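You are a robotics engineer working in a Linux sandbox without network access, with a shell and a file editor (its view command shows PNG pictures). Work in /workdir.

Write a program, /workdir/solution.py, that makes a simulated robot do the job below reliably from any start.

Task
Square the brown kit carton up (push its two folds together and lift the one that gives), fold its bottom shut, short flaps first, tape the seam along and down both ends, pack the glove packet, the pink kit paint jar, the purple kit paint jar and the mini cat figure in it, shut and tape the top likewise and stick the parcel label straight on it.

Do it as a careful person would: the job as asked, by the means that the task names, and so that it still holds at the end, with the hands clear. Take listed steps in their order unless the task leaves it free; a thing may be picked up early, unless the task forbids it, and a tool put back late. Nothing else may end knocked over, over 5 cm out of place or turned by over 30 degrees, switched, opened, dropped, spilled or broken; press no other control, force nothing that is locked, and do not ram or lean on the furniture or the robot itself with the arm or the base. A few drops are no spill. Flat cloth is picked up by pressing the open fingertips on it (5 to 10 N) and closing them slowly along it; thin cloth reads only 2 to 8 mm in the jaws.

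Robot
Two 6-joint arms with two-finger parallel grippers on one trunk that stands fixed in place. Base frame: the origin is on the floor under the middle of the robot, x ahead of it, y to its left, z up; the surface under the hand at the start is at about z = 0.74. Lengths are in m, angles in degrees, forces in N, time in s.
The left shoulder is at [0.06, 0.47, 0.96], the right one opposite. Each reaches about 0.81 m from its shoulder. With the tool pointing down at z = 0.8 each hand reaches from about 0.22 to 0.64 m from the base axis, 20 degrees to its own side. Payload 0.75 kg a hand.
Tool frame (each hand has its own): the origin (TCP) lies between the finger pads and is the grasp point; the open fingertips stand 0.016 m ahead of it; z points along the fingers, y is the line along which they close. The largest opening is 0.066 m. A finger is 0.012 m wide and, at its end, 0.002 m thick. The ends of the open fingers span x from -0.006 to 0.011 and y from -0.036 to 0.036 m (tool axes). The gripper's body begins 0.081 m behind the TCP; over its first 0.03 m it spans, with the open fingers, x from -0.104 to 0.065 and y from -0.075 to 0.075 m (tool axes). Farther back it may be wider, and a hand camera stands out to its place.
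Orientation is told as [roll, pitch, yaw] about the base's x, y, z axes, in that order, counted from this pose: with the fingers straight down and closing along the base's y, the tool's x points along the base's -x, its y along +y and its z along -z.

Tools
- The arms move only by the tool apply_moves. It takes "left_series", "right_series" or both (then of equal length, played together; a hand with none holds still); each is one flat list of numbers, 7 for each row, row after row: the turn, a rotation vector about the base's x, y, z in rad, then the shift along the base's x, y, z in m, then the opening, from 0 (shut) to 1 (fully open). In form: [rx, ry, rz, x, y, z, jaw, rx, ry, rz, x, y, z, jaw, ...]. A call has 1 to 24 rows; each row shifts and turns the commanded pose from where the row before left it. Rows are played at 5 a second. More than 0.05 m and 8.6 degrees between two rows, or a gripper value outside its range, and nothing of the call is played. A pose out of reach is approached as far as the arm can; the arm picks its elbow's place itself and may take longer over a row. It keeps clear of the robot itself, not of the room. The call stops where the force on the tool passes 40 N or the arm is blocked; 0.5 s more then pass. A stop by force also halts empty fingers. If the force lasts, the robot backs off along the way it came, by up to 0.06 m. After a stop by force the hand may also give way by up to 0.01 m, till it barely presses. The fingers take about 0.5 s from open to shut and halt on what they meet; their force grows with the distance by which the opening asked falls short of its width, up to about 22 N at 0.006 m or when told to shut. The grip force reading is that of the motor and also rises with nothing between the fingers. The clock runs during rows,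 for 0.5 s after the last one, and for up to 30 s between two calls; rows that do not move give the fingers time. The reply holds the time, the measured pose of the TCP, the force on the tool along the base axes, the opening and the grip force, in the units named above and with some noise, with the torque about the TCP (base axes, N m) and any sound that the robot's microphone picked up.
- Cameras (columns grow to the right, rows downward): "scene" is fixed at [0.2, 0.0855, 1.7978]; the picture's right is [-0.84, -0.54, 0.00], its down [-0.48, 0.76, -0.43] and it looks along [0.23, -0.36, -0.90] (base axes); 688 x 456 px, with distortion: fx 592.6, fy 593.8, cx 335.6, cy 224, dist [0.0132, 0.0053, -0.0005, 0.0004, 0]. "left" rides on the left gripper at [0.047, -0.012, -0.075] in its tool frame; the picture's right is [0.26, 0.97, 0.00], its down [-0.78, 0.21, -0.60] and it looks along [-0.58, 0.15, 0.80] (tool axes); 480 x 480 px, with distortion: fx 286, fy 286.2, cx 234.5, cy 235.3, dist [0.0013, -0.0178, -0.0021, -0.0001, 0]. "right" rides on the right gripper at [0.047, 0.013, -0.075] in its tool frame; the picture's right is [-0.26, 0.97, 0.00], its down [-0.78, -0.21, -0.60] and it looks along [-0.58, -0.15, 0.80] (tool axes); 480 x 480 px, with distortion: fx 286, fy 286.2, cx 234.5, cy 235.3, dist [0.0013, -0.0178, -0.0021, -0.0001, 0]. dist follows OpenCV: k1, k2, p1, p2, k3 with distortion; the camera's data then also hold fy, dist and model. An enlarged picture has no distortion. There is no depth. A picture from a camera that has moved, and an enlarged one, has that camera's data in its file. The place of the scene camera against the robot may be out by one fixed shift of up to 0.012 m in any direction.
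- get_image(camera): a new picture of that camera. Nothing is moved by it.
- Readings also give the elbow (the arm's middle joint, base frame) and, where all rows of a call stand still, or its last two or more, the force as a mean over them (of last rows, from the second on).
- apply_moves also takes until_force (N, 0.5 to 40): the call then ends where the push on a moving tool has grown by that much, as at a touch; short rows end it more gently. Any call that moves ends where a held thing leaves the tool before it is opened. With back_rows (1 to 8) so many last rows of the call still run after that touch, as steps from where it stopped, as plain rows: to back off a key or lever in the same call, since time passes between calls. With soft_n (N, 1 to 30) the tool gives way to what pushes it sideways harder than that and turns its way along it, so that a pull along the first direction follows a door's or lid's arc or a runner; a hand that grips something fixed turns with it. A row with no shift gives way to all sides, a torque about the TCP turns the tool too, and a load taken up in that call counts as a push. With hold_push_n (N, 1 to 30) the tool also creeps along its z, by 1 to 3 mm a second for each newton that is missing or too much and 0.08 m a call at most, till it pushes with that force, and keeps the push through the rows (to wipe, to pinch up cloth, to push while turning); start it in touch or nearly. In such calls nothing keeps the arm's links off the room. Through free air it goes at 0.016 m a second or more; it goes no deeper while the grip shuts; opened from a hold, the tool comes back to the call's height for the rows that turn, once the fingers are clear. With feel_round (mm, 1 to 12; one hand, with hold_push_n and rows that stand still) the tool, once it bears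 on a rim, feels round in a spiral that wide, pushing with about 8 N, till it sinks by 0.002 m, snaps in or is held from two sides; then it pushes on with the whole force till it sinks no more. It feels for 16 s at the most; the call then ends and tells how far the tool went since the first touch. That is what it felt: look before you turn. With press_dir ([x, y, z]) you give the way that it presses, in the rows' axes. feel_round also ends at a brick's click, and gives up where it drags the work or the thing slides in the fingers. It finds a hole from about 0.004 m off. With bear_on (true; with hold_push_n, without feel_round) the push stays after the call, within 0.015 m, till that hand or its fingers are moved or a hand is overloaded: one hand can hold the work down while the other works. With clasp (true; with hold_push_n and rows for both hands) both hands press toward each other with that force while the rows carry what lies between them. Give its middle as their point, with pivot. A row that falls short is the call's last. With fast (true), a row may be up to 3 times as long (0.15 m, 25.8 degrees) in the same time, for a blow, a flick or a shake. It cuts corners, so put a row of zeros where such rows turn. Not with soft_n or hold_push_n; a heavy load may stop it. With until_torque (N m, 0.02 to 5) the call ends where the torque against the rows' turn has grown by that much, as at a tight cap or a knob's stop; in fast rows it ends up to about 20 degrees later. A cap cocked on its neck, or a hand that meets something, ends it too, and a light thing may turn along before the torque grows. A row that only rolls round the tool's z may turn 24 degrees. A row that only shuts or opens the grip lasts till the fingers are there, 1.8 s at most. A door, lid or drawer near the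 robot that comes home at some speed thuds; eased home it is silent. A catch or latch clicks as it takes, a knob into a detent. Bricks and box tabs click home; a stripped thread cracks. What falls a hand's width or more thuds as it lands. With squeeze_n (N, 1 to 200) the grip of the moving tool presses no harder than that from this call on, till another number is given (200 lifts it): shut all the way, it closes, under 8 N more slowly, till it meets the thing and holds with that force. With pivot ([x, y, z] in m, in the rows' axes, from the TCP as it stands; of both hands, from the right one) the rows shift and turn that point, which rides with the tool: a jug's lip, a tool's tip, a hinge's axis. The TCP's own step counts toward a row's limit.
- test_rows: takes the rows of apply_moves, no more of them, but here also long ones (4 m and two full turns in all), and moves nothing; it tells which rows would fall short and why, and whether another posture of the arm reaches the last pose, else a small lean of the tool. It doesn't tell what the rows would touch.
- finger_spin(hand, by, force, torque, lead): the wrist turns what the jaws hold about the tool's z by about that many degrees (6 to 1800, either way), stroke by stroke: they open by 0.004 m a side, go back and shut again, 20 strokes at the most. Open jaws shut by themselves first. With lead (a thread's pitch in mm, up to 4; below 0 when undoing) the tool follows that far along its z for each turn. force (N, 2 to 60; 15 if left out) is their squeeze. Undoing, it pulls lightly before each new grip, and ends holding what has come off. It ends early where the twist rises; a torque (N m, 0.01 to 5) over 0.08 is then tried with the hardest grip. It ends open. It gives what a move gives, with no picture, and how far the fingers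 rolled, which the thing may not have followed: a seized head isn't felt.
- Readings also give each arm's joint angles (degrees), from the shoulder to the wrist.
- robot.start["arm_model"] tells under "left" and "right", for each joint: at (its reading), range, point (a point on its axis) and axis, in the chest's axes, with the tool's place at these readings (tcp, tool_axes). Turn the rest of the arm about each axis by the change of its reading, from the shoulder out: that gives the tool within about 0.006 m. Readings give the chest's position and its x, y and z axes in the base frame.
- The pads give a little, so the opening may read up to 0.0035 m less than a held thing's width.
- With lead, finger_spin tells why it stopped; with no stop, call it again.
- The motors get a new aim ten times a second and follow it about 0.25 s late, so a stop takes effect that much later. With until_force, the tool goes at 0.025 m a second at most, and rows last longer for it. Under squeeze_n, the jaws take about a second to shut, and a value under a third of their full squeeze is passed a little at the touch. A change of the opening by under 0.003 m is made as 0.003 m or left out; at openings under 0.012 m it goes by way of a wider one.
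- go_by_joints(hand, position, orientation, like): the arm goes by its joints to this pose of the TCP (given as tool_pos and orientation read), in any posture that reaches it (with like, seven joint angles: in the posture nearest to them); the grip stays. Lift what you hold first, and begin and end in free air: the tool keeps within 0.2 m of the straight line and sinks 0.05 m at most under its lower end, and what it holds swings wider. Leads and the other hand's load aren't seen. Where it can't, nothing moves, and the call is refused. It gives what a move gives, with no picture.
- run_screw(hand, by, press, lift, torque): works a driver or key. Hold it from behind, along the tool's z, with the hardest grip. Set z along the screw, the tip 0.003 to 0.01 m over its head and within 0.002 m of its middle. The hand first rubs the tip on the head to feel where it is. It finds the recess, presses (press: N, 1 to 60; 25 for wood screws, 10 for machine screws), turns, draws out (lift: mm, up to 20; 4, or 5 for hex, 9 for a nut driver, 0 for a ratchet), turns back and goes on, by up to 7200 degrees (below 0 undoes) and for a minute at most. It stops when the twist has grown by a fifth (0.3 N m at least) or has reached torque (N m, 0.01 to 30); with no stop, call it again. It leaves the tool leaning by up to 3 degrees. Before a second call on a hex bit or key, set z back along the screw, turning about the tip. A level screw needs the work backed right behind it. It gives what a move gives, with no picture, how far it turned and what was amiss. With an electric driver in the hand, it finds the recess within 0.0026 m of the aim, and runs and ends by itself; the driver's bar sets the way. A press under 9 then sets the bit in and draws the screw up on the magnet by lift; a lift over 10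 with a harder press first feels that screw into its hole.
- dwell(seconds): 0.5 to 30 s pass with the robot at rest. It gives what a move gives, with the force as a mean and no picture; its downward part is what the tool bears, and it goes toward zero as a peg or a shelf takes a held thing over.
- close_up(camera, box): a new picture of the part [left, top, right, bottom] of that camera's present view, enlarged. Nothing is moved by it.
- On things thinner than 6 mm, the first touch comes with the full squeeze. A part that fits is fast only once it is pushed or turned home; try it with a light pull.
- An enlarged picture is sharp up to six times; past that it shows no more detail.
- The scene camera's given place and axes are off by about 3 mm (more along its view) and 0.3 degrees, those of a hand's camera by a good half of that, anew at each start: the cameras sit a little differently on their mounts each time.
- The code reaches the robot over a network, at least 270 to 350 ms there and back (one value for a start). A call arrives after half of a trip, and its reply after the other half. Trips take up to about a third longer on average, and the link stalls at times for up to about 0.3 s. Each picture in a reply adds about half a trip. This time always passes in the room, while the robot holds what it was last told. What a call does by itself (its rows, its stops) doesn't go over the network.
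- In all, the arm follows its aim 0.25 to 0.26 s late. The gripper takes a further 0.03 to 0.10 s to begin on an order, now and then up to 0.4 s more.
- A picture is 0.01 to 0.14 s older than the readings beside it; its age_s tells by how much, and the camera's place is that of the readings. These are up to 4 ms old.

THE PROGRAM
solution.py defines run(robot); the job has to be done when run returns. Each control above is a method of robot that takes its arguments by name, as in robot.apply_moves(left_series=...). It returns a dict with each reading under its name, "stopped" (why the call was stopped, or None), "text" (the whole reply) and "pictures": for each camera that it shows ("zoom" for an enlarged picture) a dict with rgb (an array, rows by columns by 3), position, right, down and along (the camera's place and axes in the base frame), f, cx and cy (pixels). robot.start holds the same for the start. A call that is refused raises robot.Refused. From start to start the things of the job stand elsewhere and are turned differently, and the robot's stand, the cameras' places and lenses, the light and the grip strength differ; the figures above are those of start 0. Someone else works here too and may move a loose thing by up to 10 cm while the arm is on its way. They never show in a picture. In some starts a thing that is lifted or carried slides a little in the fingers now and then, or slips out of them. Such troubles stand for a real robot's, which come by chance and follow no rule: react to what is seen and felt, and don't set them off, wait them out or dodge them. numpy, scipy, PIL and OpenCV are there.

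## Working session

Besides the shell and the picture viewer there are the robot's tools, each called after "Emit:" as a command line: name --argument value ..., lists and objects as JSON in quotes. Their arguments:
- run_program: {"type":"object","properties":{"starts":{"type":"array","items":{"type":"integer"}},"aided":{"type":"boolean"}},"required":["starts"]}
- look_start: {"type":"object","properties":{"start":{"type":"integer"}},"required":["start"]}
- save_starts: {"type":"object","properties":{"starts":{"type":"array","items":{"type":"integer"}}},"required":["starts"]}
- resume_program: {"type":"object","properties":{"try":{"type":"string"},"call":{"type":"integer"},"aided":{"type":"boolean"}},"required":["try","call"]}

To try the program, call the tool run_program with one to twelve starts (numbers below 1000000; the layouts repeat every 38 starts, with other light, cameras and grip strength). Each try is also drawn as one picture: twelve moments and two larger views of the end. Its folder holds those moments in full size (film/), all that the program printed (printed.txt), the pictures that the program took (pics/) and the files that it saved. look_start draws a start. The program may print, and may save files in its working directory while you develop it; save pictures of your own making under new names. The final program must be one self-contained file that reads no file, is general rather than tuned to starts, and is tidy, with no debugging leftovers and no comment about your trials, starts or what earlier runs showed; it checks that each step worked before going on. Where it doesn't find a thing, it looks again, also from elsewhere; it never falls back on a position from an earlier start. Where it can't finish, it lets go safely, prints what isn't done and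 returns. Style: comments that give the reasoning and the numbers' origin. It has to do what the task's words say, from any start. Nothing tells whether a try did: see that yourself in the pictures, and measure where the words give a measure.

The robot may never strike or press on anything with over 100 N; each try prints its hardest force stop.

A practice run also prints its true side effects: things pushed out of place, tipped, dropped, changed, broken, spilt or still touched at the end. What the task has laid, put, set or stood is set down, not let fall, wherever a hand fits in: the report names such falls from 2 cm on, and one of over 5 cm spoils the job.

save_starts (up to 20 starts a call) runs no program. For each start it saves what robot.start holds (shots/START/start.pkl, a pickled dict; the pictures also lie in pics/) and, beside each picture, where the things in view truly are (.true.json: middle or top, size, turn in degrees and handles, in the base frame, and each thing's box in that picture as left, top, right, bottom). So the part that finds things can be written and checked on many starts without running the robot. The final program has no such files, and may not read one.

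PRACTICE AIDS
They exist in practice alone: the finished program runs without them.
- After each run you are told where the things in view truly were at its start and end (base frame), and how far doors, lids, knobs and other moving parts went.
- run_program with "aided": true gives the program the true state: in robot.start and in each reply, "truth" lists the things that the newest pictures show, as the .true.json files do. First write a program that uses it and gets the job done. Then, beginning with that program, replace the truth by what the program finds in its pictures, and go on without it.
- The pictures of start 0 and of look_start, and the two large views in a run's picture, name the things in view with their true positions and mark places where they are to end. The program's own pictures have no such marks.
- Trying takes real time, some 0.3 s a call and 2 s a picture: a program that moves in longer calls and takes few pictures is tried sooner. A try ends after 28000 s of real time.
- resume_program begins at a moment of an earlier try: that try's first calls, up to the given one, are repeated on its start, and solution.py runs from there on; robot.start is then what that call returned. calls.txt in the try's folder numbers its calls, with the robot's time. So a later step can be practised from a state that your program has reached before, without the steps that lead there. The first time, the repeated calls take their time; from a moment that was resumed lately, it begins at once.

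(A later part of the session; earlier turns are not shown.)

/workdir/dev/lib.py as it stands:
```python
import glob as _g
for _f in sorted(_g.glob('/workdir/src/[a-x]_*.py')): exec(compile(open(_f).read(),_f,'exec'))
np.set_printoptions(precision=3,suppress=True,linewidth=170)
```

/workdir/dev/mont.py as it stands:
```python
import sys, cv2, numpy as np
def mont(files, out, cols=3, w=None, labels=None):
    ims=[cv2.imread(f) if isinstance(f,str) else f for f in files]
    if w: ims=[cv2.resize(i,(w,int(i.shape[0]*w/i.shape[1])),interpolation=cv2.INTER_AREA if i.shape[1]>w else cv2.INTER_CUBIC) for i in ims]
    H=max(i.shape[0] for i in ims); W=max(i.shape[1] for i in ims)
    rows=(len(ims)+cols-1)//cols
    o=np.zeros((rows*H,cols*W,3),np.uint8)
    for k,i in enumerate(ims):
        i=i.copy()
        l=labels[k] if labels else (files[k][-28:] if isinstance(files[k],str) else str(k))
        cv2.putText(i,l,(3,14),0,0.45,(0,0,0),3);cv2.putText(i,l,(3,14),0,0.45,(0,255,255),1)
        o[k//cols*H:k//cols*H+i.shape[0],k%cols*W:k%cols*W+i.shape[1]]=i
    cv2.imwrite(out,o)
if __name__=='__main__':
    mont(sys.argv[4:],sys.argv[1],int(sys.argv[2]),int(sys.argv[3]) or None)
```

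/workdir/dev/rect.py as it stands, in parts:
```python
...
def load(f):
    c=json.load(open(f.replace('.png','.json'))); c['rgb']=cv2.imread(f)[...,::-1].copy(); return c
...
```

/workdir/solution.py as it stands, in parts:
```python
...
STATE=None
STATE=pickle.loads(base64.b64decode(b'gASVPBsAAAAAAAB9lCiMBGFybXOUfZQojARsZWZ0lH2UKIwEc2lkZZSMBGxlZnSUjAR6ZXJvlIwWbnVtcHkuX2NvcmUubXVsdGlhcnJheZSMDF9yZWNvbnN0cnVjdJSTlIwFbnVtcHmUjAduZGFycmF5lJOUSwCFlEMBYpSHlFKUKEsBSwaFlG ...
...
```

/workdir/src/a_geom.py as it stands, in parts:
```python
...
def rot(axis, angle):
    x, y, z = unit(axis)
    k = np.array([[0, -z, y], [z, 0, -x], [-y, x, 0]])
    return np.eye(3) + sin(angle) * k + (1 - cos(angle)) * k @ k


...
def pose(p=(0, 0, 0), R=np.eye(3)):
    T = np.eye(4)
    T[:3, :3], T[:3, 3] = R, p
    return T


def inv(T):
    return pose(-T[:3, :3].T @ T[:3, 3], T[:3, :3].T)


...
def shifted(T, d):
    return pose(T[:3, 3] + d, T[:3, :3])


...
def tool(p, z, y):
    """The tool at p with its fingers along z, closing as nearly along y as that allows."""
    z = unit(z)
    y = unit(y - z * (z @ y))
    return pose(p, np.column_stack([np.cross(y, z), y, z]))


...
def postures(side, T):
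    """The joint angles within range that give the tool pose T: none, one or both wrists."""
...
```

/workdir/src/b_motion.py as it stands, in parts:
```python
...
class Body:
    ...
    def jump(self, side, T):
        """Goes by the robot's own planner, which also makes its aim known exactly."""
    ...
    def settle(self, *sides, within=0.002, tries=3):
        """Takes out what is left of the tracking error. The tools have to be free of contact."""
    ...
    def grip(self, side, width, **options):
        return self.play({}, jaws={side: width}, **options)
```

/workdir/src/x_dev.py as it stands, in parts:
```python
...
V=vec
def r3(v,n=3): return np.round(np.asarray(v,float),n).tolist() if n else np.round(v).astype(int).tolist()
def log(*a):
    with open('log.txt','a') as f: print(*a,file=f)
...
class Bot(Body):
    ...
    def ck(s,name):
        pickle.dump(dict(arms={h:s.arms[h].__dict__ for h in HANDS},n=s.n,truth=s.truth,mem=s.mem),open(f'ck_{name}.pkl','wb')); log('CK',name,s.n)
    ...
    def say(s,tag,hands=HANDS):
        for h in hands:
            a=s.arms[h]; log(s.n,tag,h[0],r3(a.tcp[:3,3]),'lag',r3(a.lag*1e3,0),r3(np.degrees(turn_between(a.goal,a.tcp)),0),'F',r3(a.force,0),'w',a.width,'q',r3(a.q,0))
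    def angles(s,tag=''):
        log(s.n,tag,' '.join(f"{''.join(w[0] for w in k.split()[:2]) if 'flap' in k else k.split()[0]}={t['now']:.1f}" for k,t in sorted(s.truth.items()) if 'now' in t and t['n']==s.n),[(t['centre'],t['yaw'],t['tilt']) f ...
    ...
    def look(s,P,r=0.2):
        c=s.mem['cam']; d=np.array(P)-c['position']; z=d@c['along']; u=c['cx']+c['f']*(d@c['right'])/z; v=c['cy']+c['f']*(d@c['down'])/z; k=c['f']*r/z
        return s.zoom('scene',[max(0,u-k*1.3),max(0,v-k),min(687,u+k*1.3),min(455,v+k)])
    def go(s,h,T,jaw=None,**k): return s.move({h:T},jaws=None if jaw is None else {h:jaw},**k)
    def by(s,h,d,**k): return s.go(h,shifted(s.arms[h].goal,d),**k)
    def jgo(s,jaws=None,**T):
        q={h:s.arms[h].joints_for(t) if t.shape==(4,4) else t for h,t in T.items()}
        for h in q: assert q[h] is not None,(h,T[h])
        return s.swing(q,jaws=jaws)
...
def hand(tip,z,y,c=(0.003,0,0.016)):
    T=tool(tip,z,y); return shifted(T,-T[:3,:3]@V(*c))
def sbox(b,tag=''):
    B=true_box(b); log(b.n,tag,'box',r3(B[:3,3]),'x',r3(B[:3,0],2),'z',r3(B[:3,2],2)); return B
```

```bash
cd /workdir; cat src/c_vision.py src/x_dev.py; cat exp/e15.py; cat dev/mk.py dev/last.sh
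```

```text
# ---------------------------------------------------------------- cameras


def nudge(p, about=np.zeros(3)):
    """A small correction: a shift p[:3] in mm and a turn p[3:] in degrees about a point."""
    R = spin(p[3:])
    return pose(p[:3] / 1000 + about - R @ about, R)


def camera_pose(picture):
    axes = np.column_stack([picture[name] for name in ('right', 'down', 'along')])
    return pose(picture['position'], Rotation.from_matrix(axes).as_matrix())


class View:
    """A picture freed of distortion, with the camera's pose as the robot gave it."""

    def __init__(self, picture):
        f = picture['f']
        self.K = np.array([[f, 0, picture['cx']], [0, picture.get('fy', f), picture['cy']], [0, 0, 1]])
        rgb = np.asarray(picture['rgb'], np.float32)
        if picture.get('dist') is not None:
            rgb = cv2.undistort(rgb, self.K, np.array(picture['dist'], float))
        self.rgb = rgb
        self.given = self.T = camera_pose(picture)
        self.side = None  # the hand that carries the camera
        self.free = np.ones(rgb.shape[:2], np.float32)  # 0 where the robot hides the room

    def pixels(self, points, T=None):
        local = at(inv(self.T if T is None else T), points)
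        return (local[..., :2] / np.maximum(local[..., 2:], 0.005)) * np.diag(self.K)[:2] + self.K[:2, 2]

    def rays(self, pixels):
        xy = (np.asarray(pixels, float) - self.K[:2, 2]) / np.diag(self.K)[:2]
        return np.concatenate([xy, np.ones(xy.shape[:-1] + (1,))], -1) @ self.T[:3, :3].T

    def on_level(self, pixels, z):
        rays = self.rays(pixels)
        return self.T[:3, 3] + rays * ((z - self.T[2, 3]) / rays[..., 2:])

    def hide(self, points, margin=6):
        """Marks the convex hull of these points as hidden."""
        hull = cv2.convexHull(np.clip(self.pixels(points), -3000, 3000).astype(np.int32))
        cv2.fillConvexPoly(self.free, hull, 0)
        cv2.polylines(self.free, [hull], True, 0, 2 * margin)


def sample(image, pixels):
    """The image's values at pixels given as a table; 0 beyond its border."""
    pixels = np.asarray(pixels, np.float32)
    return cv2.remap(image, pixels[..., 0], pixels[..., 1], cv2.INTER_LINEAR)


def finger_points(width):
    """The corners of each finger in the tool's frame: a thin triangle, 12 mm wide at its end."""
    return [np.array([[x, sign * (width / 2 + y), z] for z, xs, ys in ((0.016, (-0.006, 0.008), (0, 0.003)),
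                                                                       (-0.06, (-0.024, 0.024), (0, 0.022)))
                      for x in xs for y in ys]) for sign in (-1, 1)]


def edge_points(edges, step=0.008):
    """Points along edges (from, to), each with a second point that gives the edge's direction."""
    rows = []
    for a, b in edges:
        a, b = np.asarray(a, float), np.asarray(b, float)
        count = max(2, int(norm(b - a) / step))
        rows += [(p, p + 0.002 * unit(b - a)) for p in a + np.outer((np.arange(count) + 0.5) / count, b - a)]
    return np.array(rows)


def find_steps(view, image, points, reach, least):
    """Looks across each edge, within reach pixels, for where the image falls most steeply.

    Seen from the camera, an edge runs with its bright side on the left. Gives which points had
    such a step, the pixels where it lies and the edges' normals in the picture."""
    here, ahead = view.pixels(points[:, 0]), view.pixels(points[:, 1])
    along = (ahead - here) / np.maximum(np.linalg.norm(ahead - here, axis=1, keepdims=True), 1e-9)
    normal = np.column_stack([-along[:, 1], along[:, 0]])
    offsets = np.arange(-reach - 2, reach + 2.1, 0.5)
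    line = here[:, None] + offsets[None, :, None] * normal[:, None]
    profile = np.mean([sample(image, line + k * along[:, None]) for k in (-1.5, 0, 1.5)], 0)
    profile = ndimage.gaussian_filter1d(profile, 1.5, axis=1)
    free = ndimage.minimum_filter1d(sample(view.free, line), 9, axis=1)[:, 3:-3] > 0.99
    fall = np.where(free, profile[:, :-6] - profile[:, 6:], 0)
    best = np.argmax(fall[:, 1:-1] * (1 - 0.3 * (offsets[4:-4] / reach) ** 2), axis=1) + 1
    a, b, c = (fall[np.arange(len(best)), best + k] for k in (-1, 0, 1))
    found = (b > least) & (b >= a) & (b >= c) & (a > 0) & (c > 0) & free[:, free.shape[1] // 2]
    offset = offsets[3:-3][best] + 0.25 * (a - c) / np.minimum(a - 2 * b + c, -1e-9)
    return found, here + offset[:, None] * normal, normal


import pickle,warnings,base64
warnings.simplefilter('ignore')
V=vec
def r3(v,n=3): return np.round(np.asarray(v,float),n).tolist() if n else np.round(v).astype(int).tolist()
def log(*a):
    with open('log.txt','a') as f: print(*a,file=f)
def rpy(p,o): return pose(p,Rotation.from_euler('xyz',o,degrees=True).as_matrix()@DOWN)
class Bot(Body):
    def __init__(s,robot,state=None):
        Body.__init__(s,robot); s.n=0; s.truth={}; s.mem={}; s.shots=[]
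        if state:
            for h in HANDS:
                s.arms[h].__dict__.update(state['arms'][h])
                if s.arms[h].base.shape!=(4,4): s.arms[h].base=np.eye(4)
            s.n,s.truth,s.mem=state['n'],state['truth'],state['mem']
        else: s.mem['cam']={k:v for k,v in robot.start['pictures']['scene'].items() if k!='rgb'}
        s.note(robot.start)
    def usecal(s):
        for h in HANDS: s.arms[h].__dict__.update(CAL[h])
    def note(s,r):
        seen=set()
        for t in r.get('truth',[]):
            k=t['name'].replace('brown kit carton ','')
            while k in seen: k+='2'
            seen.add(k); s.truth[k]=dict(t,n=s.n)
    def ck(s,name):
        pickle.dump(dict(arms={h:s.arms[h].__dict__ for h in HANDS},n=s.n,truth=s.truth,mem=s.mem),open(f'ck_{name}.pkl','wb')); log('CK',name,s.n)
    def call(s,name,**k):
        r=Body.call(s,name,**k); s.n+=1; s.note(r); s.last=r
        extra=[l for l in r['text'].split('\n') if l and not l.startswith(('left_','right_','chest','t:','taken')) and 'joints allow' not in l and 'of its own' not in l and 'so far' not in l and l!=r['stopped']]
        if extra or r['stopped']: log(s.n,name,'!!',r['stopped'],extra)
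        for c,p in (r.get('pictures') or {}).items():
            pickle.dump(dict(pic=p,cam=k.get('camera'),q={h:s.arms[h].q for h in HANDS},w={h:s.arms[h].width for h in HANDS},read={h:s.arms[h].read_pose for h in HANDS},truth=r.get('truth'),tag=getattr(s,'tag','')),open(f'shot_{s.n:03d}.pkl','wb'))
        return r
    def say(s,tag,hands=HANDS):
        for h in hands:
            a=s.arms[h]; log(s.n,tag,h[0],r3(a.tcp[:3,3]),'lag',r3(a.lag*1e3,0),r3(np.degrees(turn_between(a.goal,a.tcp)),0),'F',r3(a.force,0),'w',a.width,'q',r3(a.q,0))
    def angles(s,tag=''):
        log(s.n,tag,' '.join(f"{''.join(w[0] for w in k.split()[:2]) if 'flap' in k else k.split()[0]}={t['now']:.1f}" for k,t in sorted(s.truth.items()) if 'now' in t and t['n']==s.n),[(t['centre'],t['yaw'],t['tilt']) for k,t in s.truth.items() if k=='brown kit carton' and t['n']==s.n])
    def pic(s,cam): return s.call('get_image',camera=cam)['pictures'][cam]
    def zoom(s,cam,box): return s.call('close_up',camera=cam,box=[int(b) for b in box])['pictures']['zoom']
    def look(s,P,r=0.2):
        c=s.mem['cam']; d=np.array(P)-c['position']; z=d@c['along']; u=c['cx']+c['f']*(d@c['right'])/z; v=c['cy']+c['f']*(d@c['down'])/z; k=c['f']*r/z
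        return s.zoom('scene',[max(0,u-k*1.3),max(0,v-k),min(687,u+k*1.3),min(455,v+k)])
    def go(s,h,T,jaw=None,**k): return s.move({h:T},jaws=None if jaw is None else {h:jaw},**k)
    def by(s,h,d,**k): return s.go(h,shifted(s.arms[h].goal,d),**k)
    def jgo(s,jaws=None,**T):
        q={h:s.arms[h].joints_for(t) if t.shape==(4,4) else t for h,t in T.items()}
        for h in q: assert q[h] is not None,(h,T[h])
        return s.swing(q,jaws=jaws)
    def touch(s,h,step=0.004,n=10,d=-Z):
        a=s.arms[h]; l0=a.lag@d
        for i in range(n):
            s.by(h,d*step)
            if l0-a.lag@d>0.0065: break
        s.say('touch',[h]); s.by(h,-d*(l0-a.lag@d-0.003))
def view_pose(h,c,target,up):
    sg=1 if h=='right' else -1
    al=unit([-0.58,-0.15*sg,0.80]); ri=unit([-0.26*sg,0.97,0]); ri=unit(ri-al*(al@ri)); dn=np.cross(al,ri)
    a=unit(np.array(target,float)-c); d=unit(np.array(up,float)-a*(a@np.array(up,float))); r=np.cross(d,a)
    R=np.column_stack([r,d,a])@np.column_stack([ri,dn,al]).T
    return pose(np.array(c)-R@V(0.047,0.013*sg,-0.075),R)
def gun_frame(c,yaw):
    R=rot(Z,yaw); return pose(V(c[0],c[1],0.769)+R@V(0.0365,0.009,0),R)
ROLLER=V(0.105,-0.060,0)
def gun_at(roller,s,phi):
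    s=unit(s); h=s*cos(phi)+Z*sin(phi); w=np.cross(Z,s)
    R=np.column_stack([-h,np.cross(w,-h),w]); return pose(np.array(roller)-R@ROLLER,R)
def true_box(b):
    """x: left wall->right wall, y: toward the front wall, z: bottom->top; origin: middle of the body"""
    N={'brown kit carton':('centre',(0,0.07675,0))}
    for w,p in (('front',(0,0.075)),('back',(0,-0.075)),('left',(-0.11,0)),('right',(0.11,0))):
        h=0.051 if w in ('front','back') else 0.047
        N[w+' top flap']=('pivot',(*p,h)); N[w+' bottom flap']=('pivot',(*p,-h))
        if w!='front': N[w+' wall']=('centre',(p[0]*1.016,p[1]*1.023,0))
    A,B=zip(*[(v[1],b.truth[k][v[0]]) for k,v in N.items() if k in b.truth and b.truth[k]['n']==b.n]); A,B=np.array(A),np.array(B)
    R=Rotation.align_vectors(B-B.mean(0),A-A.mean(0))[0].as_matrix()
    return pose(B.mean(0)-R@A.mean(0),R)
def hand(tip,z,y,c=(0.003,0,0.016)):
    T=tool(tip,z,y); return shifted(T,-T[:3,:3]@V(*c))
def sbox(b,tag=''):
    B=true_box(b); log(b.n,tag,'box',r3(B[:3,3]),'x',r3(B[:3,0],2),'z',r3(B[:3,2],2)); return B
def run(robot):
    b=Bot(robot,STATE)
    def W(tag): b.say(tag,['right']); b.angles(); return sbox(b)
    b.look((0.45,-0.05,0.8),0.3); B=sbox(b)
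    if B[2,3]<0.8: B=pose(V(0.503,-0.049,0.823),np.column_stack([rot(Z,-96)@X,-Z,rot(Z,-6)@X]))
    e,f,t=B[:3,:3].T
    b.by('left',V(-0.03,0,0.05)); b.by('left',V(0,0.1,0.15)); b.jgo(left=tool((0.3,0.3,1.0),-Z,Y))
    b.by('right',V(-0.02,-0.08,0.12))
    tip=at(B,(0,-0.0768,-0.085))+0.003*Z
    G=hand(tip,t-0.5*e,Z); log([r3(q,0) for q in postures('right',G)])
    b.right.aim=V(66,38,111,50,-69,67); b.jump('right',shifted(G,-0.07*t+0.12*Z)); b.grip('right',0.045); b.go('right',shifted(G,-0.07*t)); b.settle('right'); b.go('right',G); b.settle('right'); b.grip('right',0,rest=3); W('pinch'); b.ck('pinch')
    H=inv(B)@G
    B1=shifted(B,V(-0.08,-0.15,0.12))
    B2=pose(B1[:3,3],np.column_stack([-Y,-X,-Z]))
    B3=pose(V(0.42,-0.2,0.90),np.column_stack([-X,Y,-Z]))
    b.go('right',B1@H); W('up'); b.jump('right',B2@H); W('vertical'); b.look(B2[:3,3],0.3); b.go('right',B3@H); W('turned'); b.look(B3[:3,3],0.3); b.ck('air')
    b.by('right',-Z*0.033,speed=0.04); W('down'); b.grip('right',0.04,rest=3); W('open'); b.by('right',Z*0.1); W('away'); b.look(B3[:3,3],0.3); b.ck('stand')
"""mk.py exp/file.py [run_dir ckname]: builds solution.py from src/[a-w]*.py + the dev helpers + an experiment"""
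import sys,pickle,base64,glob
src=''.join(open(f).read() for f in sorted(glob.glob('src/[a-w]_*.py')))+open('src/x_dev.py').read()+'\nSTATE=None\n'
if len(sys.argv)>2:
    d=glob.glob(f'runs/{sys.argv[2]}*')[0]
    st=pickle.load(open(f'{d}/ck_{sys.argv[3]}.pkl','rb'))
    src+=f'STATE=pickle.loads(base64.b64decode({base64.b64encode(pickle.dumps(st))!r}))\n'
    print('resume',d,'call',st['n'])
import os
src+='CAL=pickle.loads(base64.b64decode(%r))\n'%base64.b64encode(open('dev/cal35.pkl','rb').read())
open('solution.py','w').write(src+open(sys.argv[1]).read())
#!/bin/bash
# last.sh cols width [from] : log + montage of the newest run's own pictures
d=$(ls -d runs/* | sort | tail -1); echo $d; cat $d/log.txt | cut -c1-260 | tail -${LINES_:-60}
f=$(ls $d/pics/*.png | grep -v /000_ | tail -n ${3:-12}); [ -n "$f" ] && python3 dev/mont.py v/a.png $1 $2 $f
```

View /workdir/start0/pics/000_scene.png

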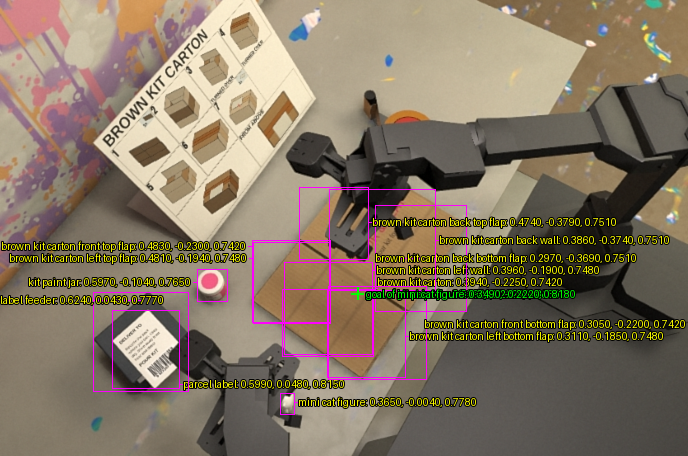

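```bash
cd /workdir; cat dev/dry.py; cat exp/e14.py; cat exp/e13.py; python3 dev/layouts.py
```

```text
"""dry.py start: runs solution.py against a kinematic stand-in (no physics) to catch code errors and unreachable poses"""
import sys,os,pickle,json,numpy as np
from scipy.spatial.transform import Rotation as Rot
s=int(sys.argv[1]); st=pickle.load(open(f'/workdir/shots/{s}/start.pkl','rb'))
T={}
for c in ('scene','left','right'):
    for t in json.load(open(f'/workdir/shots/{s}/pics/000_{c}.true.json'))['things']: T[t['name']+str(t.get('centre'))]=t
st['truth']=list(T.values())
K=G={}; exec(compile(open('/workdir/solution.py').read(),'solution.py','exec'),G)
K['FRICTION'][:]=0; K['SAG'][:]=0
class Robot:
    class Refused(Exception): pass
    def __init__(s):
        s.start=st; s.rd=dict(st); s.n=0; s.bad=0; s.rows=0
        s.cmd={h:K['rpy'](s.rd[h+'_tool_pos'],s.rd[h+'_orientation']) for h in ('left','right')}
        if G.get('STATE'):
            for h,a in G['STATE']['arms'].items(): s.rd[h+'_joint angles']=np.insert(a['q'],2,0); s.put(h,a['sent'])
    def put(s,h,T):
        q0=np.delete(s.rd[h+'_joint angles'],2); q=K['ik'](h,T,q0); s.cmd[h]=T
        if q is None or np.abs(q-q0).max()>25 or abs(q[4])<10:
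            s.bad+=1
            if s.bad<12: print('call',s.n,h,'BAD',K['r3'](T[:3,3]),'from',K['r3'](q0,0),'to',None if q is None else K['r3'](q,0))
        if q is not None: s.rd[h+'_joint angles']=list(np.insert(q,2,0))
        s.rd[h+'_tool_pos']=list(T[:3,3]); s.rd[h+'_orientation']=Rot.from_matrix(T[:3,:3]@K['DOWN'].T).as_euler('xyz',degrees=True)
    def reply(s): s.n+=1; return dict(s.rd,text='',stopped=None,pictures=dict(st['pictures'],zoom=st['pictures']['scene']),truth=st['truth'])
    def apply_moves(s,left_series=None,right_series=None,**k):
        s.rows+=len(left_series or right_series)//7
        for h,r in (('left',left_series),('right',right_series)):
            for row in np.reshape(r or [],(-1,7)):
                assert np.linalg.norm(row[:3])<=np.radians(8.6) and np.linalg.norm(row[3:6])<=0.05
                s.put(h,K['pose'](s.cmd[h][:3,3]+row[3:6],Rot.from_rotvec(row[:3]).as_matrix()@s.cmd[h][:3,:3])); s.rd[h+'_grip_width']=row[6]*0.066
        return dict(s.reply(),pictures={})
    def go_by_joints(s,hand,position,orientation,like=None):
        if like: s.rd[hand+'_joint angles']=like
        s.put(hand,K['rpy'](position,orientation)); return dict(s.reply(),pictures={})
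    def __getattr__(s,n): return lambda **k:s.reply()
os.makedirs('/tmp/dry',exist_ok=True); os.chdir('/tmp/dry'); open('log.txt','w').close()
r=Robot(); G['run'](r); print('dry ok',r.n,'calls',r.rows,'rows',r.bad,'bad')
def run(robot):
    b=Bot(robot,STATE)
    yaw=-88; e=rot(Z,yaw)@X; t=np.cross(Z,e); O=V(0.487,-0.108,TABLE)-0.11*e; C=O+0.185*e
    def W(tag): b.angles(tag+str(r3(b.right.lag*1e3,0))+str(r3(b.right.force,0)))
    def hand(tip,z,y,c):
        T=tool(tip,z,y); return shifted(T,-T[:3,:3]@V(*c))
    def R(th,out=0): 
        n=e*sin(th)-Z*cos(th)
        return hand(O+0.22*e+0.0035*Z+0.13*(e*cos(th)+Z*sin(th))+(0.0035+out)*n+0.01*t,-Z-0.3*e,-e,(0.003,0,0.016))
    b.go('right',shifted(R(60,0.02),0.05*Z+0.02*e),jaw=0); b.go('right',R(60,0.015))
    def to(*ths):
        b.go('right',[R(th) for th in ths],speed=0.07); W(f'th{ths[-1]}')
    to(70,80,90); to(100,110,120); to(130); to(110,100,90,80,70); b.look(C); to(80,90,100,110,120,130,140); to(120,100,90,80,70); to(80,90,100,110,120,130,140,150); b.look(C); to(130,110,100,90,80,70)
    b.ck('sq'); b.look(C); b.pic('scene')
def run(robot):
    b=Bot(robot,STATE); b.usecal()
    yaw=-90; e=rot(Z,yaw)@X; t=np.cross(Z,e); O=V(0.474,-0.105,TABLE)-0.11*e; C=O+0.185*e
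    def P(a,z,c=0): return O+a*e+z*Z+c*t
    def W(tag): b.say(tag,['right']); log('    ',r3(b.left.force,0),r3(b.left.lag*1e3,0),r3(b.left.tcp[:3,3]-L[:3,3],4)); b.angles()
    def hand(tip,z,y,c):
        T=tool(tip,z,y); return shifted(T,-T[:3,:3]@V(*c))
    L=hand(P(0.12,0.0,-0.127),-Z+0.36*e+0.25*t,t,(0.008,0,0.016)); R=hand(P(0.385,0.0,-0.012),-Z-0.25*e,-t,(0.008,0,0.016))
    b.jump('left',shifted(L,0.06*Z-0.012*t)); b.jump('right',shifted(R,0.1*Z)); b.grip('left',0)
    b.move({'left':shifted(L,0.007*Z-0.012*t),'right':shifted(R,0.012*Z)}); b.settle(*HANDS); b.say('settled')
    b.by('left',t*0.018,speed=0.02); W('edge'); b.pic('left')
    b.by('left',-Z*0.018,speed=0.03); W('pin'); b.touch('right'); b.pic('left'); b.ck('pin')
    b.by('right',-e*0.010,speed=0.03); W('push')
    for a in range(5):
        ok=b.by('right',Z*0.007-e*0.004,speed=0.03); W(f'a{a}'); b.ck(f'a{a}')
    b.look(C)
```

```bash
cd /workdir; sed -i 's/np.column_stack(\[-X,Y,-Z\])/np.column_stack([X,-Y,-Z])/' exp/e15.py; python3 dev/mk.py exp/e15.py 037 sq; python3 dev/dry.py 35; cat /tmp/dry/log.txt | cut -c1-200
```

```text
resume runs/037_start35 call 110
111  box [0.461, -0.164, 0.708] x [-0.24, -0.66, -0.71] z [0.93, 0.04, -0.36]
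[[66, 38, 111, -130, 69, -113], [66, 38, 111, 50, -69, 67]]
121 pinch r [0.405, -0.048, 0.903] lag [0, 0, 0] [0, 0, 0] F [0, 0, 0] w 0.0 q [67, 39, 110, 46, -68, 63]
121  bb=0.0 back=178.0 fb=0.0 lb=0.0 lt=0.0 left=2.0 [([0.474, -0.105, 0.742], -90.0, 0)]
121  box [0.461, -0.164, 0.708] x [-0.24, -0.66, -0.71] z [0.93, 0.04, -0.36]
CK pinch 121
122 up r [0.325, -0.198, 1.023] lag [0, 0, 0] [0, 0, 0] F [0, 0, 0] w 0.0 q [70, -3, 147, 50, -66, 58]
122  bb=0.0 back=178.0 fb=0.0 lb=0.0 lt=0.0 left=2.0 [([0.474, -0.105, 0.742], -90.0, 0)]
122  box [0.461, -0.164, 0.708] x [-0.24, -0.66, -0.71] z [0.93, 0.04, -0.36]
123 vertical r [0.503, -0.209, 1.041] lag [0, 0, 0] [0, 0, 0] F [0, 0, 0] w 0.0 q [23, 25, 63, 21, 83, 107]
123  bb=0.0 back=178.0 fb=0.0 lb=0.0 lt=0.0 left=2.0 [([0.474, -0.105, 0.742], -90.0, 0)]
123  box [0.461, -0.164, 0.708] x [-0.24, -0.66, -0.71] z [0.93, 0.04, -0.36]Traceback (most recent call last):
  File "/workdir/dev/dry.py", line 38, in <module>
    r=Robot(); G['run'](r); print('dry ok',r.n,'calls',r.rows,'rows',r.bad,'bad')
               ~~~~~~~~^^^
  File "solution.py", line 500, in run
    b.go('right',B1@H); W('up'); b.jump('right',B2@H); W('vertical'); b.look(B2[:3,3],0.3); b.go('right',B3@H); W('turned'); b.look(B3[:3,3],0.3); b.ck('air')
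                                                                                            ~~~~^^^^^^^^^^^^^^
  File "solution.py", line 443, in go
    def go(s,h,T,jaw=None,**k): return s.move({h:T},jaws=None if jaw is None else {h:jaw},**k)
                                       ~~~~~~^^^^^^^^^^^^^^^^^^^^^^^^^^^^^^^^^^^^^^^^^^^^^^^^^
  File "solution.py", line 265, in move
    raise Trouble(f'the {side} hand cannot reach {np.round(T[:3, 3], 2)}')
Trouble: the right hand cannot reach [ 0.43 -0.12  1.  ]
```

```bash
cd /workdir; python3 - <<'E'
import pickle
st=pickle.load(open('runs/037_start35/ck_sq.pkl','rb'))
for k,t in st['truth'].items(): print(k,{a:b for a,b in t.items() if a not in('name','box')})
E
cat runs/037_start35/log.txt | tail -20 | cut -c1-250; ls runs/037_start35 runs/037_start35/film
```

```text
brown kit carton {'centre': [0.5, -0.039, 0.747], 'size': [0.22, 0.101, 0.004], 'yaw': -96.0, 'tilt': 4, 'foot_top_z': [0.742, 0.752], 'n': 110}
glove packet {'centre': [0.44, 0.348, 0.753], 'size': [0.09, 0.048, 0.026], 'yaw': 91.0, 'tilt': 0, 'foot_top_z': [0.74, 0.766], 'n': 110}
inside {'top': [0.449, -0.106, 0.825], 'size': [0.208, 0.138], 'yaw': -87.0, 'n': 107}
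kit paint jar {'centre': [0.497, 0.235, 0.765], 'size': [0.048, 0.048, 0.05], 'yaw': 35.0, 'tilt': 0, 'foot_top_z': [0.74, 0.79], 'n': 110}
kit paint jar2 {'centre': [0.497, 0.235, 0.765], 'size': [0.048, 0.048, 0.05], 'yaw': 35.0, 'tilt': 0, 'foot_top_z': [0.74, 0.79], 'n': 108}
mini cat figure {'centre': [0.352, 0.304, 0.778], 'size': [0.048, 0.031, 0.077], 'yaw': -99.0, 'tilt': 0, 'foot_top_z': [0.74, 0.817], 'n': 110}
parcel label {'centre': [0.594, 0.195, 0.815], 'size': [0.076, 0.114, 0.0], 'yaw': -90.0, 'tilt': 0, 'foot_top_z': [0.814, 0.816], 'n': 110}
left bottom flap {'centre': [0.431, 0.07, 0.829], 'handles': [[0.402, 0.07, 0.854]], 'moves': 'turns', 'axis': [0.05, -0.13, 0.99], 'pivot': [0.469, 0.067, 0.826], 'now': 0.4, 'shut_open': [90.0, 0.0], 'n': 110}
front bottom flap {'centre': [0.412, -0.03, 0.746], 'handles': [[0.386, 0.008, 0.743]], 'moves': 'turns', 'axis': [0.1, 0.99, 0.0], 'pivot': [0.45, -0.034, 0.75], 'now': -9.8, 'shut_open': [90.0, 0.0], 'n': 110}
label feeder {'centre': [0.62, 0.195, 0.777], 'size': [0.12, 0.118, 0.075], 'yaw': -90.0, 'tilt': 0, 'foot_top_z': [0.74, 0.815], 'n': 11}
back bottom flap {'centre': [0.42, -0.05, 0.907], 'handles': [[0.387, -0.083, 0.911]], 'moves': 'turns', 'axis': [-0.1, -0.99, 0.0], 'pivot': [0.457, -0.054, 0.902], 'now': -4.3, 'shut_open': [90.0, 0.0], 'n': 110}
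left wall {'centre': [0.518, 0.108, 0.813], 'moves': 'turns', 'axis': [-0.99, 0.1, 0.05], 'pivot': [0.526, 0.15, 0.875], 'now': 127.5, 'shut_open': [90.0, 0.0], 'n': 108}
back wall {'centre': [0.508, -0.059, 0.899], 'moves': 'turns', 'axis': [-0.99, 0.1, 0.06], 'pivot': [0.496, -0.168, 0.897], 'now': 97.3, 'shut_open': [90.0, 0.0], 'n': 110}
left top flap {'centre': [0.599, 0.053, 0.818], 'handles': [[0.629, 0.049, 0.816]], 'moves': 'turns', 'axis': [-0.05, 0.13, -0.99], 'pivot': [0.561, 0.058, 0.82], 'now': 1.3, 'shut_open': [90.0, 0.0], 'n': 110}
front top flap {'centre': [0.588, -0.048, 0.743], 'handles': [[0.618, -0.051, 0.742]], 'moves': 'turns', 'axis': [-0.1, -0.99, 0.0], 'pivot': [0.55, -0.044, 0.744], 'now': 2.1, 'shut_open': [90.0, 0.0], 'n': 110}
back top flap {'centre': [0.596, -0.068, 0.893], 'handles': [[0.625, -0.071, 0.892]], 'moves': 'turns', 'axis': [0.1, 0.99, 0.0], 'pivot': [0.558, -0.064, 0.896], 'now': 0.1, 'shut_open': [90.0, 0.0], 'n': 110}
red tape gun {'centre': [0.488, -0.526, 0.769], 'size': [0.307, 0.125, 0.058], 'yaw': 10.0, 'tilt': 0, 'foot_top_z': [0.74, 0.798], 'handles': [[0.399, -0.559, 0.769]], 'n': 110}
right wall {'centre': [0.493, -0.16, 0.823], 'moves': 'turns', 'axis': [-0.99, 0.1, 0.06], 'pivot': [0.489, -0.149, 0.749], 'now': 82.7, 'shut_open': [90.0, 0.0], 'n': 110}
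right bottom flap {'centre': [0.408, -0.151, 0.828], 'handles': [[0.378, -0.145, 0.806]], 'moves': 'turns', 'axis': [-0.05, 0.13, -0.99], 'pivot': [0.446, -0.156, 0.826], 'now': 0.6, 'shut_open': [90.0, 0.0], 'n': 110}
right top flap {'centre': [0.577, -0.169, 0.817], 'handles': [[0.606, -0.173, 0.815]], 'moves': 'turns', 'axis': [0.05, -0.13, 0.99], 'pivot': [0.539, -0.165, 0.82], 'now': -1.0, 'shut_open': [90.0, 0.0], 'n': 110}
leaflet {'centre': [0.813, -0.18, 0.873], 'size': [0.42, 0.193, 0.265], 'yaw': -90.0, 'tilt': 0, 'foot_top_z': [0.74, 1.005], 'n': 109}
101 th90[1, 0, 3][-10, -5, 0] bb=-4.3 bt=0.1 back=89.0 fb=-11.8 ft=2.5 lb=0.4 lt=0.7 rb=0.6 rt=0.0 right=91.0 [([0.487, -0.108, 0.748], -88.0, 4)]
102 th120[3, -1, 4][-7, -6, 1] bb=-4.3 bt=0.1 back=59.7 fb=-11.7 ft=2.5 lb=0.4 lt=0.7 rb=0.6 rt=0.0 right=120.3 [([0.487, -0.108, 0.748], -88.0, 4)]
103 th130[3, -1, 3][-10, -8, 2] bb=-4.3 bt=0.1 back=49.2 fb=-11.7 ft=2.5 lb=0.4 lt=1.6 rb=0.6 rt=0.0 right=130.8 [([0.487, -0.108, 0.748], -88.0, 4)]
104 th70[0, 1, 0][11, 4, -2] bb=-4.3 bt=0.1 back=104.6 fb=-10.0 ft=2.3 lb=0.4 lt=1.4 rb=0.6 rt=0.0 right=75.4 [([0.487, -0.108, 0.747], -88.0, 4)]
106 th140[5, -5, 11][-12, -13, 8] bb=-4.3 bt=0.1 back=45.0 fb=-9.2 ft=4.0 lb=0.4 rb=0.6 rt=-1.0 right=135.0 [([0.489, -0.105, 0.745], -87.0, 4)]
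107 th70[0, 1, -1][11, 4, -2] bb=-4.3 bt=0.1 back=97.3 fb=-9.2 lb=0.4 left=82.7 rb=0.6 rt=-1.0 right=82.7 [([0.489, -0.104, 0.746], -87.0, 4)]
108 th150[5, -2, 9][-8, -9, 3] bb=-4.3 bt=0.1 back=52.5 fb=-7.3 ft=2.4 lt=2.6 left=127.5 rb=0.6 rt=-1.0 right=127.5 [([0.499, -0.046, 0.748], -96.0, 3)]
110 th70[-1, 2, -1][10, 4, -2] bb=-4.3 bt=0.1 back=97.3 fb=-9.8 ft=2.1 lb=0.4 lt=1.3 rb=0.6 rt=-1.0 right=82.7 [([0.5, -0.039, 0.747], -96.0, 4)]
CK sq 110
runs/037_start35:
calls.txt
ck_sq.pkl
film
film.png
log.txt
pics
printed.txt
shot_105.pkl
shot_109.pkl
shot_111.pkl
shot_112.pkl
solution.py

runs/037_start35/film:
00_142s.png
01_150s.png
02_150s.png
03_163s.png
04_163s.png
05_172s.png
06_172s.png
07_183s.png
08_183s.png
09_193s.png
10_193s.png
11_193s.png
```

View /workdir/v/a.png

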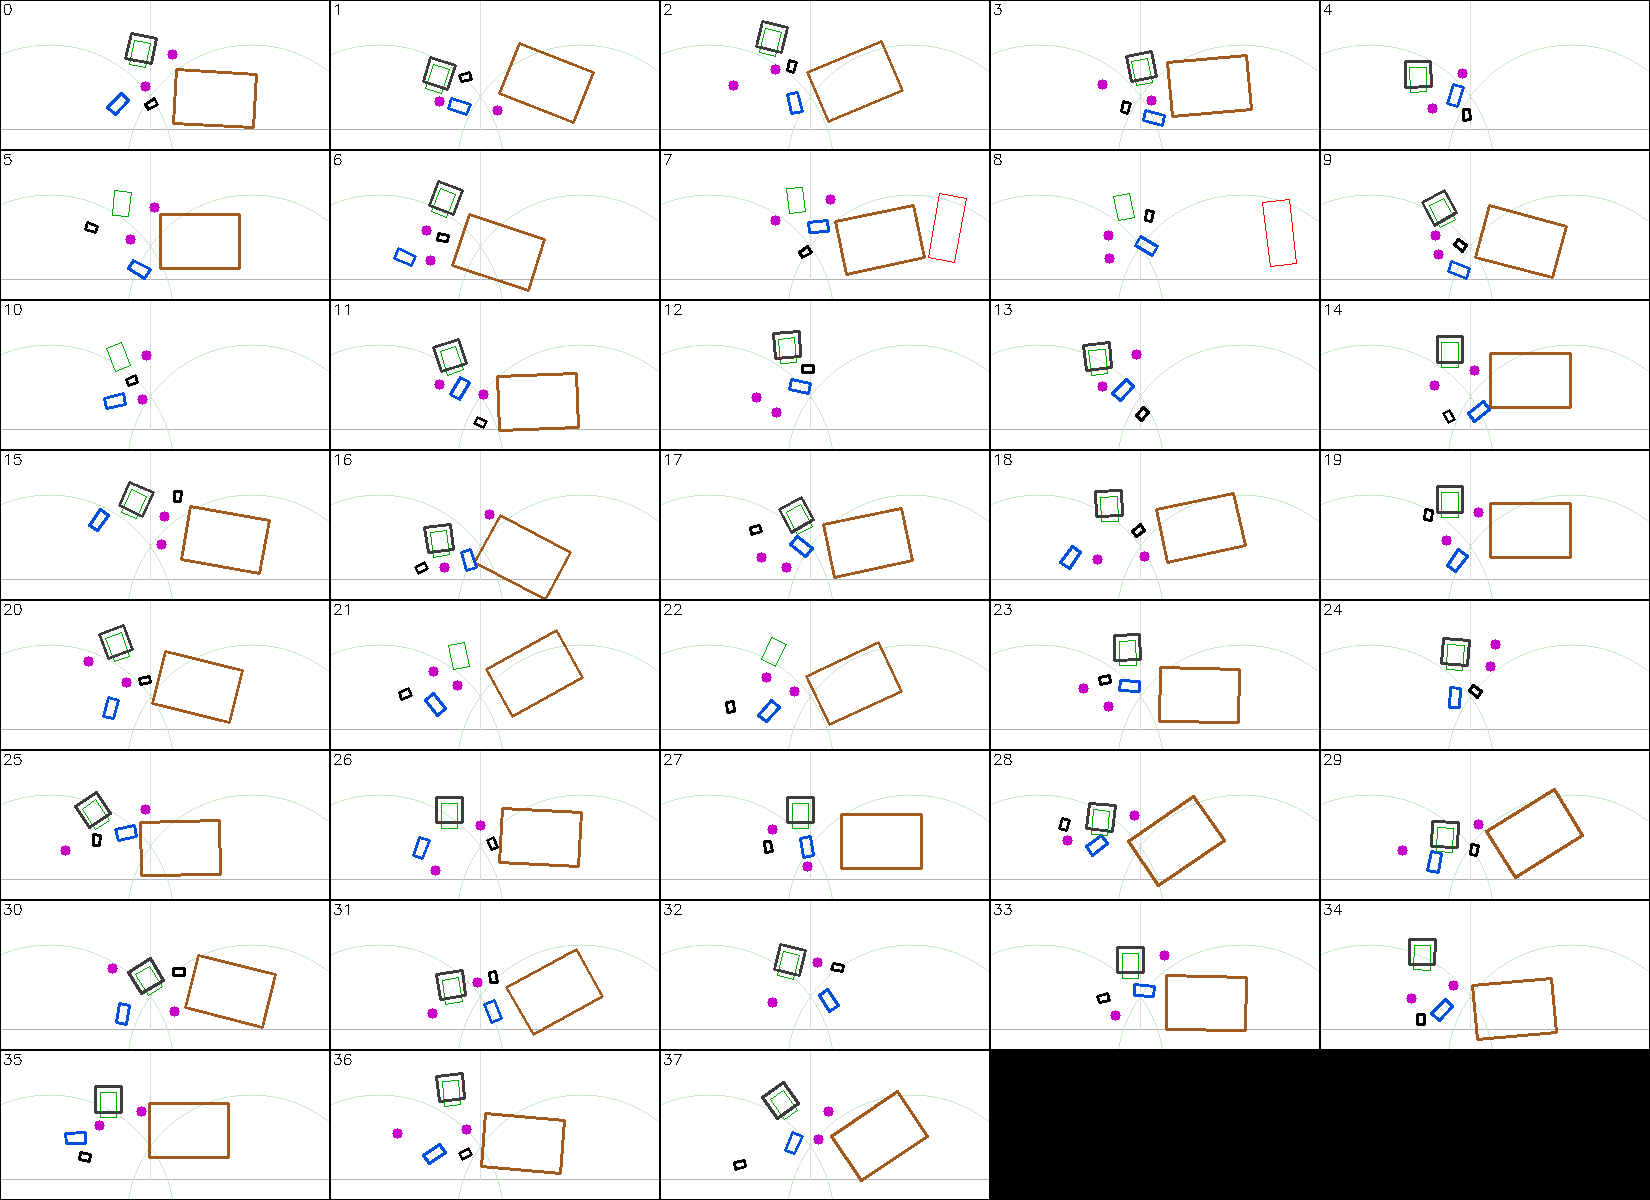

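```bash
cd /workdir; cat > exp/e15.py <<'E'
def run(robot):
    b=Bot(robot,STATE)
    def W(tag): b.say(tag,['right']); b.angles(); return sbox(b)
    b.look((0.45,-0.05,0.8),0.3); B=sbox(b)
    if B[2,3]<0.8: B=pose(V(0.503,-0.049,0.823),np.column_stack([rot(Z,-96)@X,-Z,rot(Z,-6)@X]))
    e,f,t=B[:3,:3].T
    b.by('left',V(-0.03,0,0.05)); b.by('left',V(0,0.1,0.15)); b.jgo(left=tool((0.3,0.3,1.0),-Z,Y))
    b.by('right',V(-0.02,-0.08,0.12))
    tip=V(0.435,-0.052,0.905)
    G=hand(tip,t-0.5*e,Z); log([r3(q,0) for q in postures('right',G)])
    b.right.aim=V(66,38,111,50,-69,67); b.jump('right',shifted(G,-0.07*t+0.12*Z)); b.grip('right',0.045); b.go('right',shifted(G,-0.07*t)); b.settle('right'); b.go('right',G); b.settle('right'); b.grip('right',0,rest=3); W('pinch'); b.ck('pinch')
    H=inv(B)@G
    B1=shifted(B,V(-0.08,-0.15,0.12))
    B2=pose(V(0.40,-0.2,0.93),np.column_stack([-Y,-X,-Z]))
    b.go('right',B1@H); W('up'); b.look(B1[:3,3],0.3); b.jump('right',B2@H); W('vertical'); b.look(B2[:3,3],0.3); b.ck('air')
    b.by('right',-Z*0.064,speed=0.04); W('down'); b.grip('right',0.04,rest=3); W('open'); b.by('right',Z*0.07+V(0,-0.03,0)); W('away'); b.look(B2[:3,3],0.3); b.ck('stand')
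E
python3 dev/mk.py exp/e15.py 037 sq; python3 dev/dry.py 35
```

```text
resume runs/037_start35 call 110
dry ok 19 calls 61 rows 0 bad
```

Emit:
resume_program --try "037_start35" --call 110 --aided true

```text
start 35: the program crashed; ended at 218 s after 16 calls; force stops 0; side effects: kit carton back bottom is still touched; picture: runs/038_start35/film.png
truly, at the start (base frame, m): brown kit carton middle [0.474, -0.105, 0.742], turned -90.0 degrees; glove packet middle [0.44, 0.348, 0.753], turned 91.0 degrees; brown kit carton inside top [0.429, -0.105, 0.818], turned -90.0 degrees; kit paint jar middle [0.566, 0.042, 0.765], turned 7.0 degrees; kit paint jar middle [0.497, 0.235, 0.765], turned 35.0 degrees; mini cat figure middle [0.352, 0.304, 0.778], turned -99.0 degrees; parcel label middle [0.594, 0.195, 0.815], turned -90.0 degrees; brown kit carton left bottom flap middle [0.389, -0.07, 0.748], turned to 0.0 degrees (shut 90.0, open 0.0); brown kit carton front bottom flap middle [0.385, -0.105, 0.742], turned to 0.0 degrees (shut 90.0, open 0.0); label feeder middle [0.62, 0.195, 0.777], turned -90.0 degrees; brown kit carton back bottom flap middle [0.385, -0.255, 0.751], turned to 0.0 degrees (shut 90.0, open 0.0); brown kit carton left wall middle [0.474, -0.07, 0.748], turned to 2.0 degrees (shut 90.0, open 0.0); brown kit carton back wall middle [0.474, -0.255, 0.751], turned to 178.0 degrees (shut 90.0, open 0.0); brown kit carton left top flap middle [0.559, -0.07, 0.748], turned to 0.0 degrees (shut 90.0, open 0.0)
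truly, at the end (base frame, m): brown kit carton middle [0.426, -0.182, 0.867], turned -95.0 degrees; glove packet middle [0.44, 0.348, 0.753], turned 91.0 degrees; brown kit carton inside top [0.383, -0.176, 0.945], turned -95.0 degrees; kit paint jar middle [0.577, 0.111, 0.765], turned 39.0 degrees; kit paint jar middle [0.497, 0.235, 0.765], turned 35.0 degrees; mini cat figure middle [0.352, 0.304, 0.778], turned -99.0 degrees; parcel label middle [0.594, 0.195, 0.815], turned -90.0 degrees; brown kit carton back bottom flap middle [0.338, -0.199, 1.021], turned to -1.4 degrees (shut 90.0, open 0.0); brown kit carton back wall middle [0.426, -0.207, 1.019], turned to 101.2 degrees (shut 90.0, open 0.0); brown kit carton right bottom flap middle [0.331, -0.298, 0.947], turned to 0.6 degrees (shut 90.0, open 0.0); brown kit carton right wall middle [0.415, -0.306, 0.946], turned to 78.8 degrees (shut 90.0, open 0.0); brown kit carton left bottom flap middle [0.352, -0.076, 0.942], turned to 0.4 degrees (shut 90.0, open 0.0); brown kit carton front bottom flap middle [0.338, -0.174, 0.861], turned to -12.3 degrees (shut 90.0, open 0.0); brown kit carton back top flap middle [0.514, -0.216, 1.017], turned to 0.1 degrees (shut 90.0, open 0.0); brown kit carton left wall middle [0.436, -0.083, 0.941], turned to 78.8 degrees (shut 90.0, open 0.0); brown kit carton right top flap middle [0.5, -0.315, 0.944], turned to -1.0 degrees (shut 90.0, open 0.0)
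truly, parts that move: brown kit carton left bottom flap turns from 90 (shut) to 0 (open) degrees: 0 at the start, 0 to 0.4 on the way, 0.4 at the end; brown kit carton front bottom flap turns from 90 (shut) to 0 (open) degrees: 0 at the start, -12.3 to 0 on the way, -12.3 at the end; brown kit carton back bottom flap turns from 90 (shut) to 0 (open) degrees: 0 at the start, -4.3 to 0 on the way, -1.4 at the end; brown kit carton left wall turns from 90 (shut) to 0 (open) degrees: 2 at the start, 2 to 128.1 on the way, 78.8 at the end; brown kit carton back wall turns from 90 (shut) to 0 (open) degrees: 178 at the start, 45 to 178 on the way, 101.2 at the end; brown kit carton left top flap turns from 90 (shut) to 0 (open) degrees: 0 at the start, 0 to 2.6 on the way, 2.6 at the end; brown kit carton right bottom flap turns from 90 (shut) to 0 (open) degrees: 0.6 at the start, 0.6 to 0.6 on the way, 0.6 at the end; brown kit carton right wall turns from 90 (shut) to 0 (open) degrees: 63.6 at the start, 63.6 to 135 on the way, 78.8 at the end
Traceback (most recent call last):
  File "solution.py", line 499, in run
    b.go('right',B1@H); W('up'); b.look(B1[:3,3],0.3); b.jump('right',B2@H); W('vertical'); b.look(B2[:3,3],0.3); b.ck('air')
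                                                       ~~~~~~^^^^^^^^^^^^^^
  File "solution.py", line 287, in jump
    self.call('go_by_joints', hand=side, position=arm.sent[:3, 3].tolist(), orientation=angles.tolist(),
    ~~~~~~~~~^^^^^^^^^^^^^^^^^^^^^^^^^^^^^^^^^^^^^^^^^^^^^^^^^^^^^^^^^^^^^^^^^^^^^^^^^^^^^^^^^^^^^^^^^^^
  File "solution.py", line 427, in call
    r=Body.call(s,name,**k); s.n+=1; s.note(r); s.last=r
  File "solution.py", line 221, in call
    reply = getattr(self.robot, name)(**arguments)
Refused: it found no way there; nothing moved
```

```bash
cd /workdir; dev/last.sh 2 600 4
```

```text
runs/038_start35
111  box [0.504, -0.049, 0.824] x [-0.11, -0.99, -0.06] z [0.99, -0.1, -0.06]
[[63, 36, 113, -133, 66, -112], [63, 36, 113, 47, -66, 68]]
123 pinch r [0.423, -0.061, 0.906] lag [2, 0, 0] [1, 0, 0] F [-3, -5, 3] w 0.0025 q [64, 37, 111, 44, -65, 64]
123  bb=-0.0 bt=0.1 back=97.4 fb=-9.6 lb=0.4 left=82.6 rb=0.6 rt=-1.0 right=82.6 [([0.502, -0.039, 0.748], -96.0, 3)]
123  box [0.505, -0.05, 0.825] x [-0.11, -0.99, -0.04] z [0.99, -0.11, -0.04]
CK pinch 123
124 up r [0.342, -0.209, 1.023] lag [1, 1, -3] [-1, 0, 0] F [4, 6, -5] w 0.0024 q [64, -5, 147, 47, -60, 58]
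124  bb=-1.4 bt=0.1 back=101.2 fb=-12.3 lb=0.4 left=78.8 rb=0.6 rt=-1.0 right=78.8 [([0.426, -0.181, 0.867], -95.0, 2)]
124  box [0.427, -0.195, 0.944] x [-0.1, -0.99, -0.04] z [0.99, -0.1, -0.01]
```

View /workdir/v/a.png

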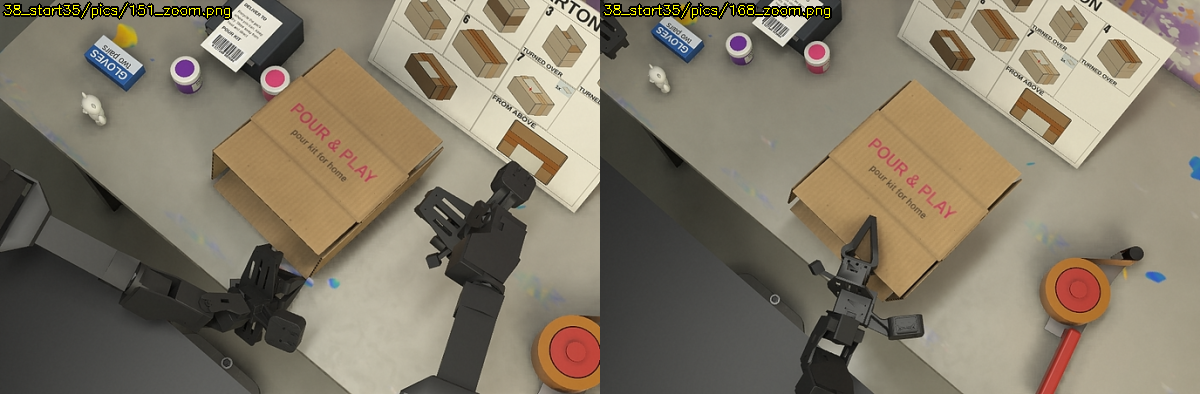

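```bash
cd /workdir; sed -i "s/b.right.aim=V(66,38,111,50,-69,67); b.jump/b.right.aim=V(63,36,113,-133,66,-112); b.jump/; s/b.jump('right',B2@H)/b.go('right',B2@H)/" exp/e15.py; python3 dev/mk.py exp/e15.py 037 sq; python3 dev/dry.py 35; grep ' q ' /tmp/dry/log.txt
```

```text
resume runs/037_start35 call 110
121 pinch r [0.421, -0.06, 0.905] lag [0, 0, 0] [0, 0, 0] F [0, 0, 0] w 0.0 q [64, 38, 111, -137, 68, -115]
122 up r [0.341, -0.21, 1.025] lag [0, 0, 0] [0, 0, 0] F [0, 0, 0] w 0.0 q [64, -4, 148, -134, 65, -120]Traceback (most recent call last):
  File "/workdir/dev/dry.py", line 38, in <module>
    r=Robot(); G['run'](r); print('dry ok',r.n,'calls',r.rows,'rows',r.bad,'bad')
               ~~~~~~~~^^^
  File "solution.py", line 499, in run
    b.go('right',B1@H); W('up'); b.look(B1[:3,3],0.3); b.go('right',B2@H); W('vertical'); b.look(B2[:3,3],0.3); b.ck('air')
                                                       ~~~~^^^^^^^^^^^^^^
  File "solution.py", line 443, in go
    def go(s,h,T,jaw=None,**k): return s.move({h:T},jaws=None if jaw is None else {h:jaw},**k)
                                       ~~~~~~^^^^^^^^^^^^^^^^^^^^^^^^^^^^^^^^^^^^^^^^^^^^^^^^^
  File "solution.py", line 265, in move
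    raise Trouble(f'the {side} hand cannot reach {np.round(T[:3, 3], 2)}')
Trouble: the right hand cannot reach [ 0.48 -0.22  1.01]
```

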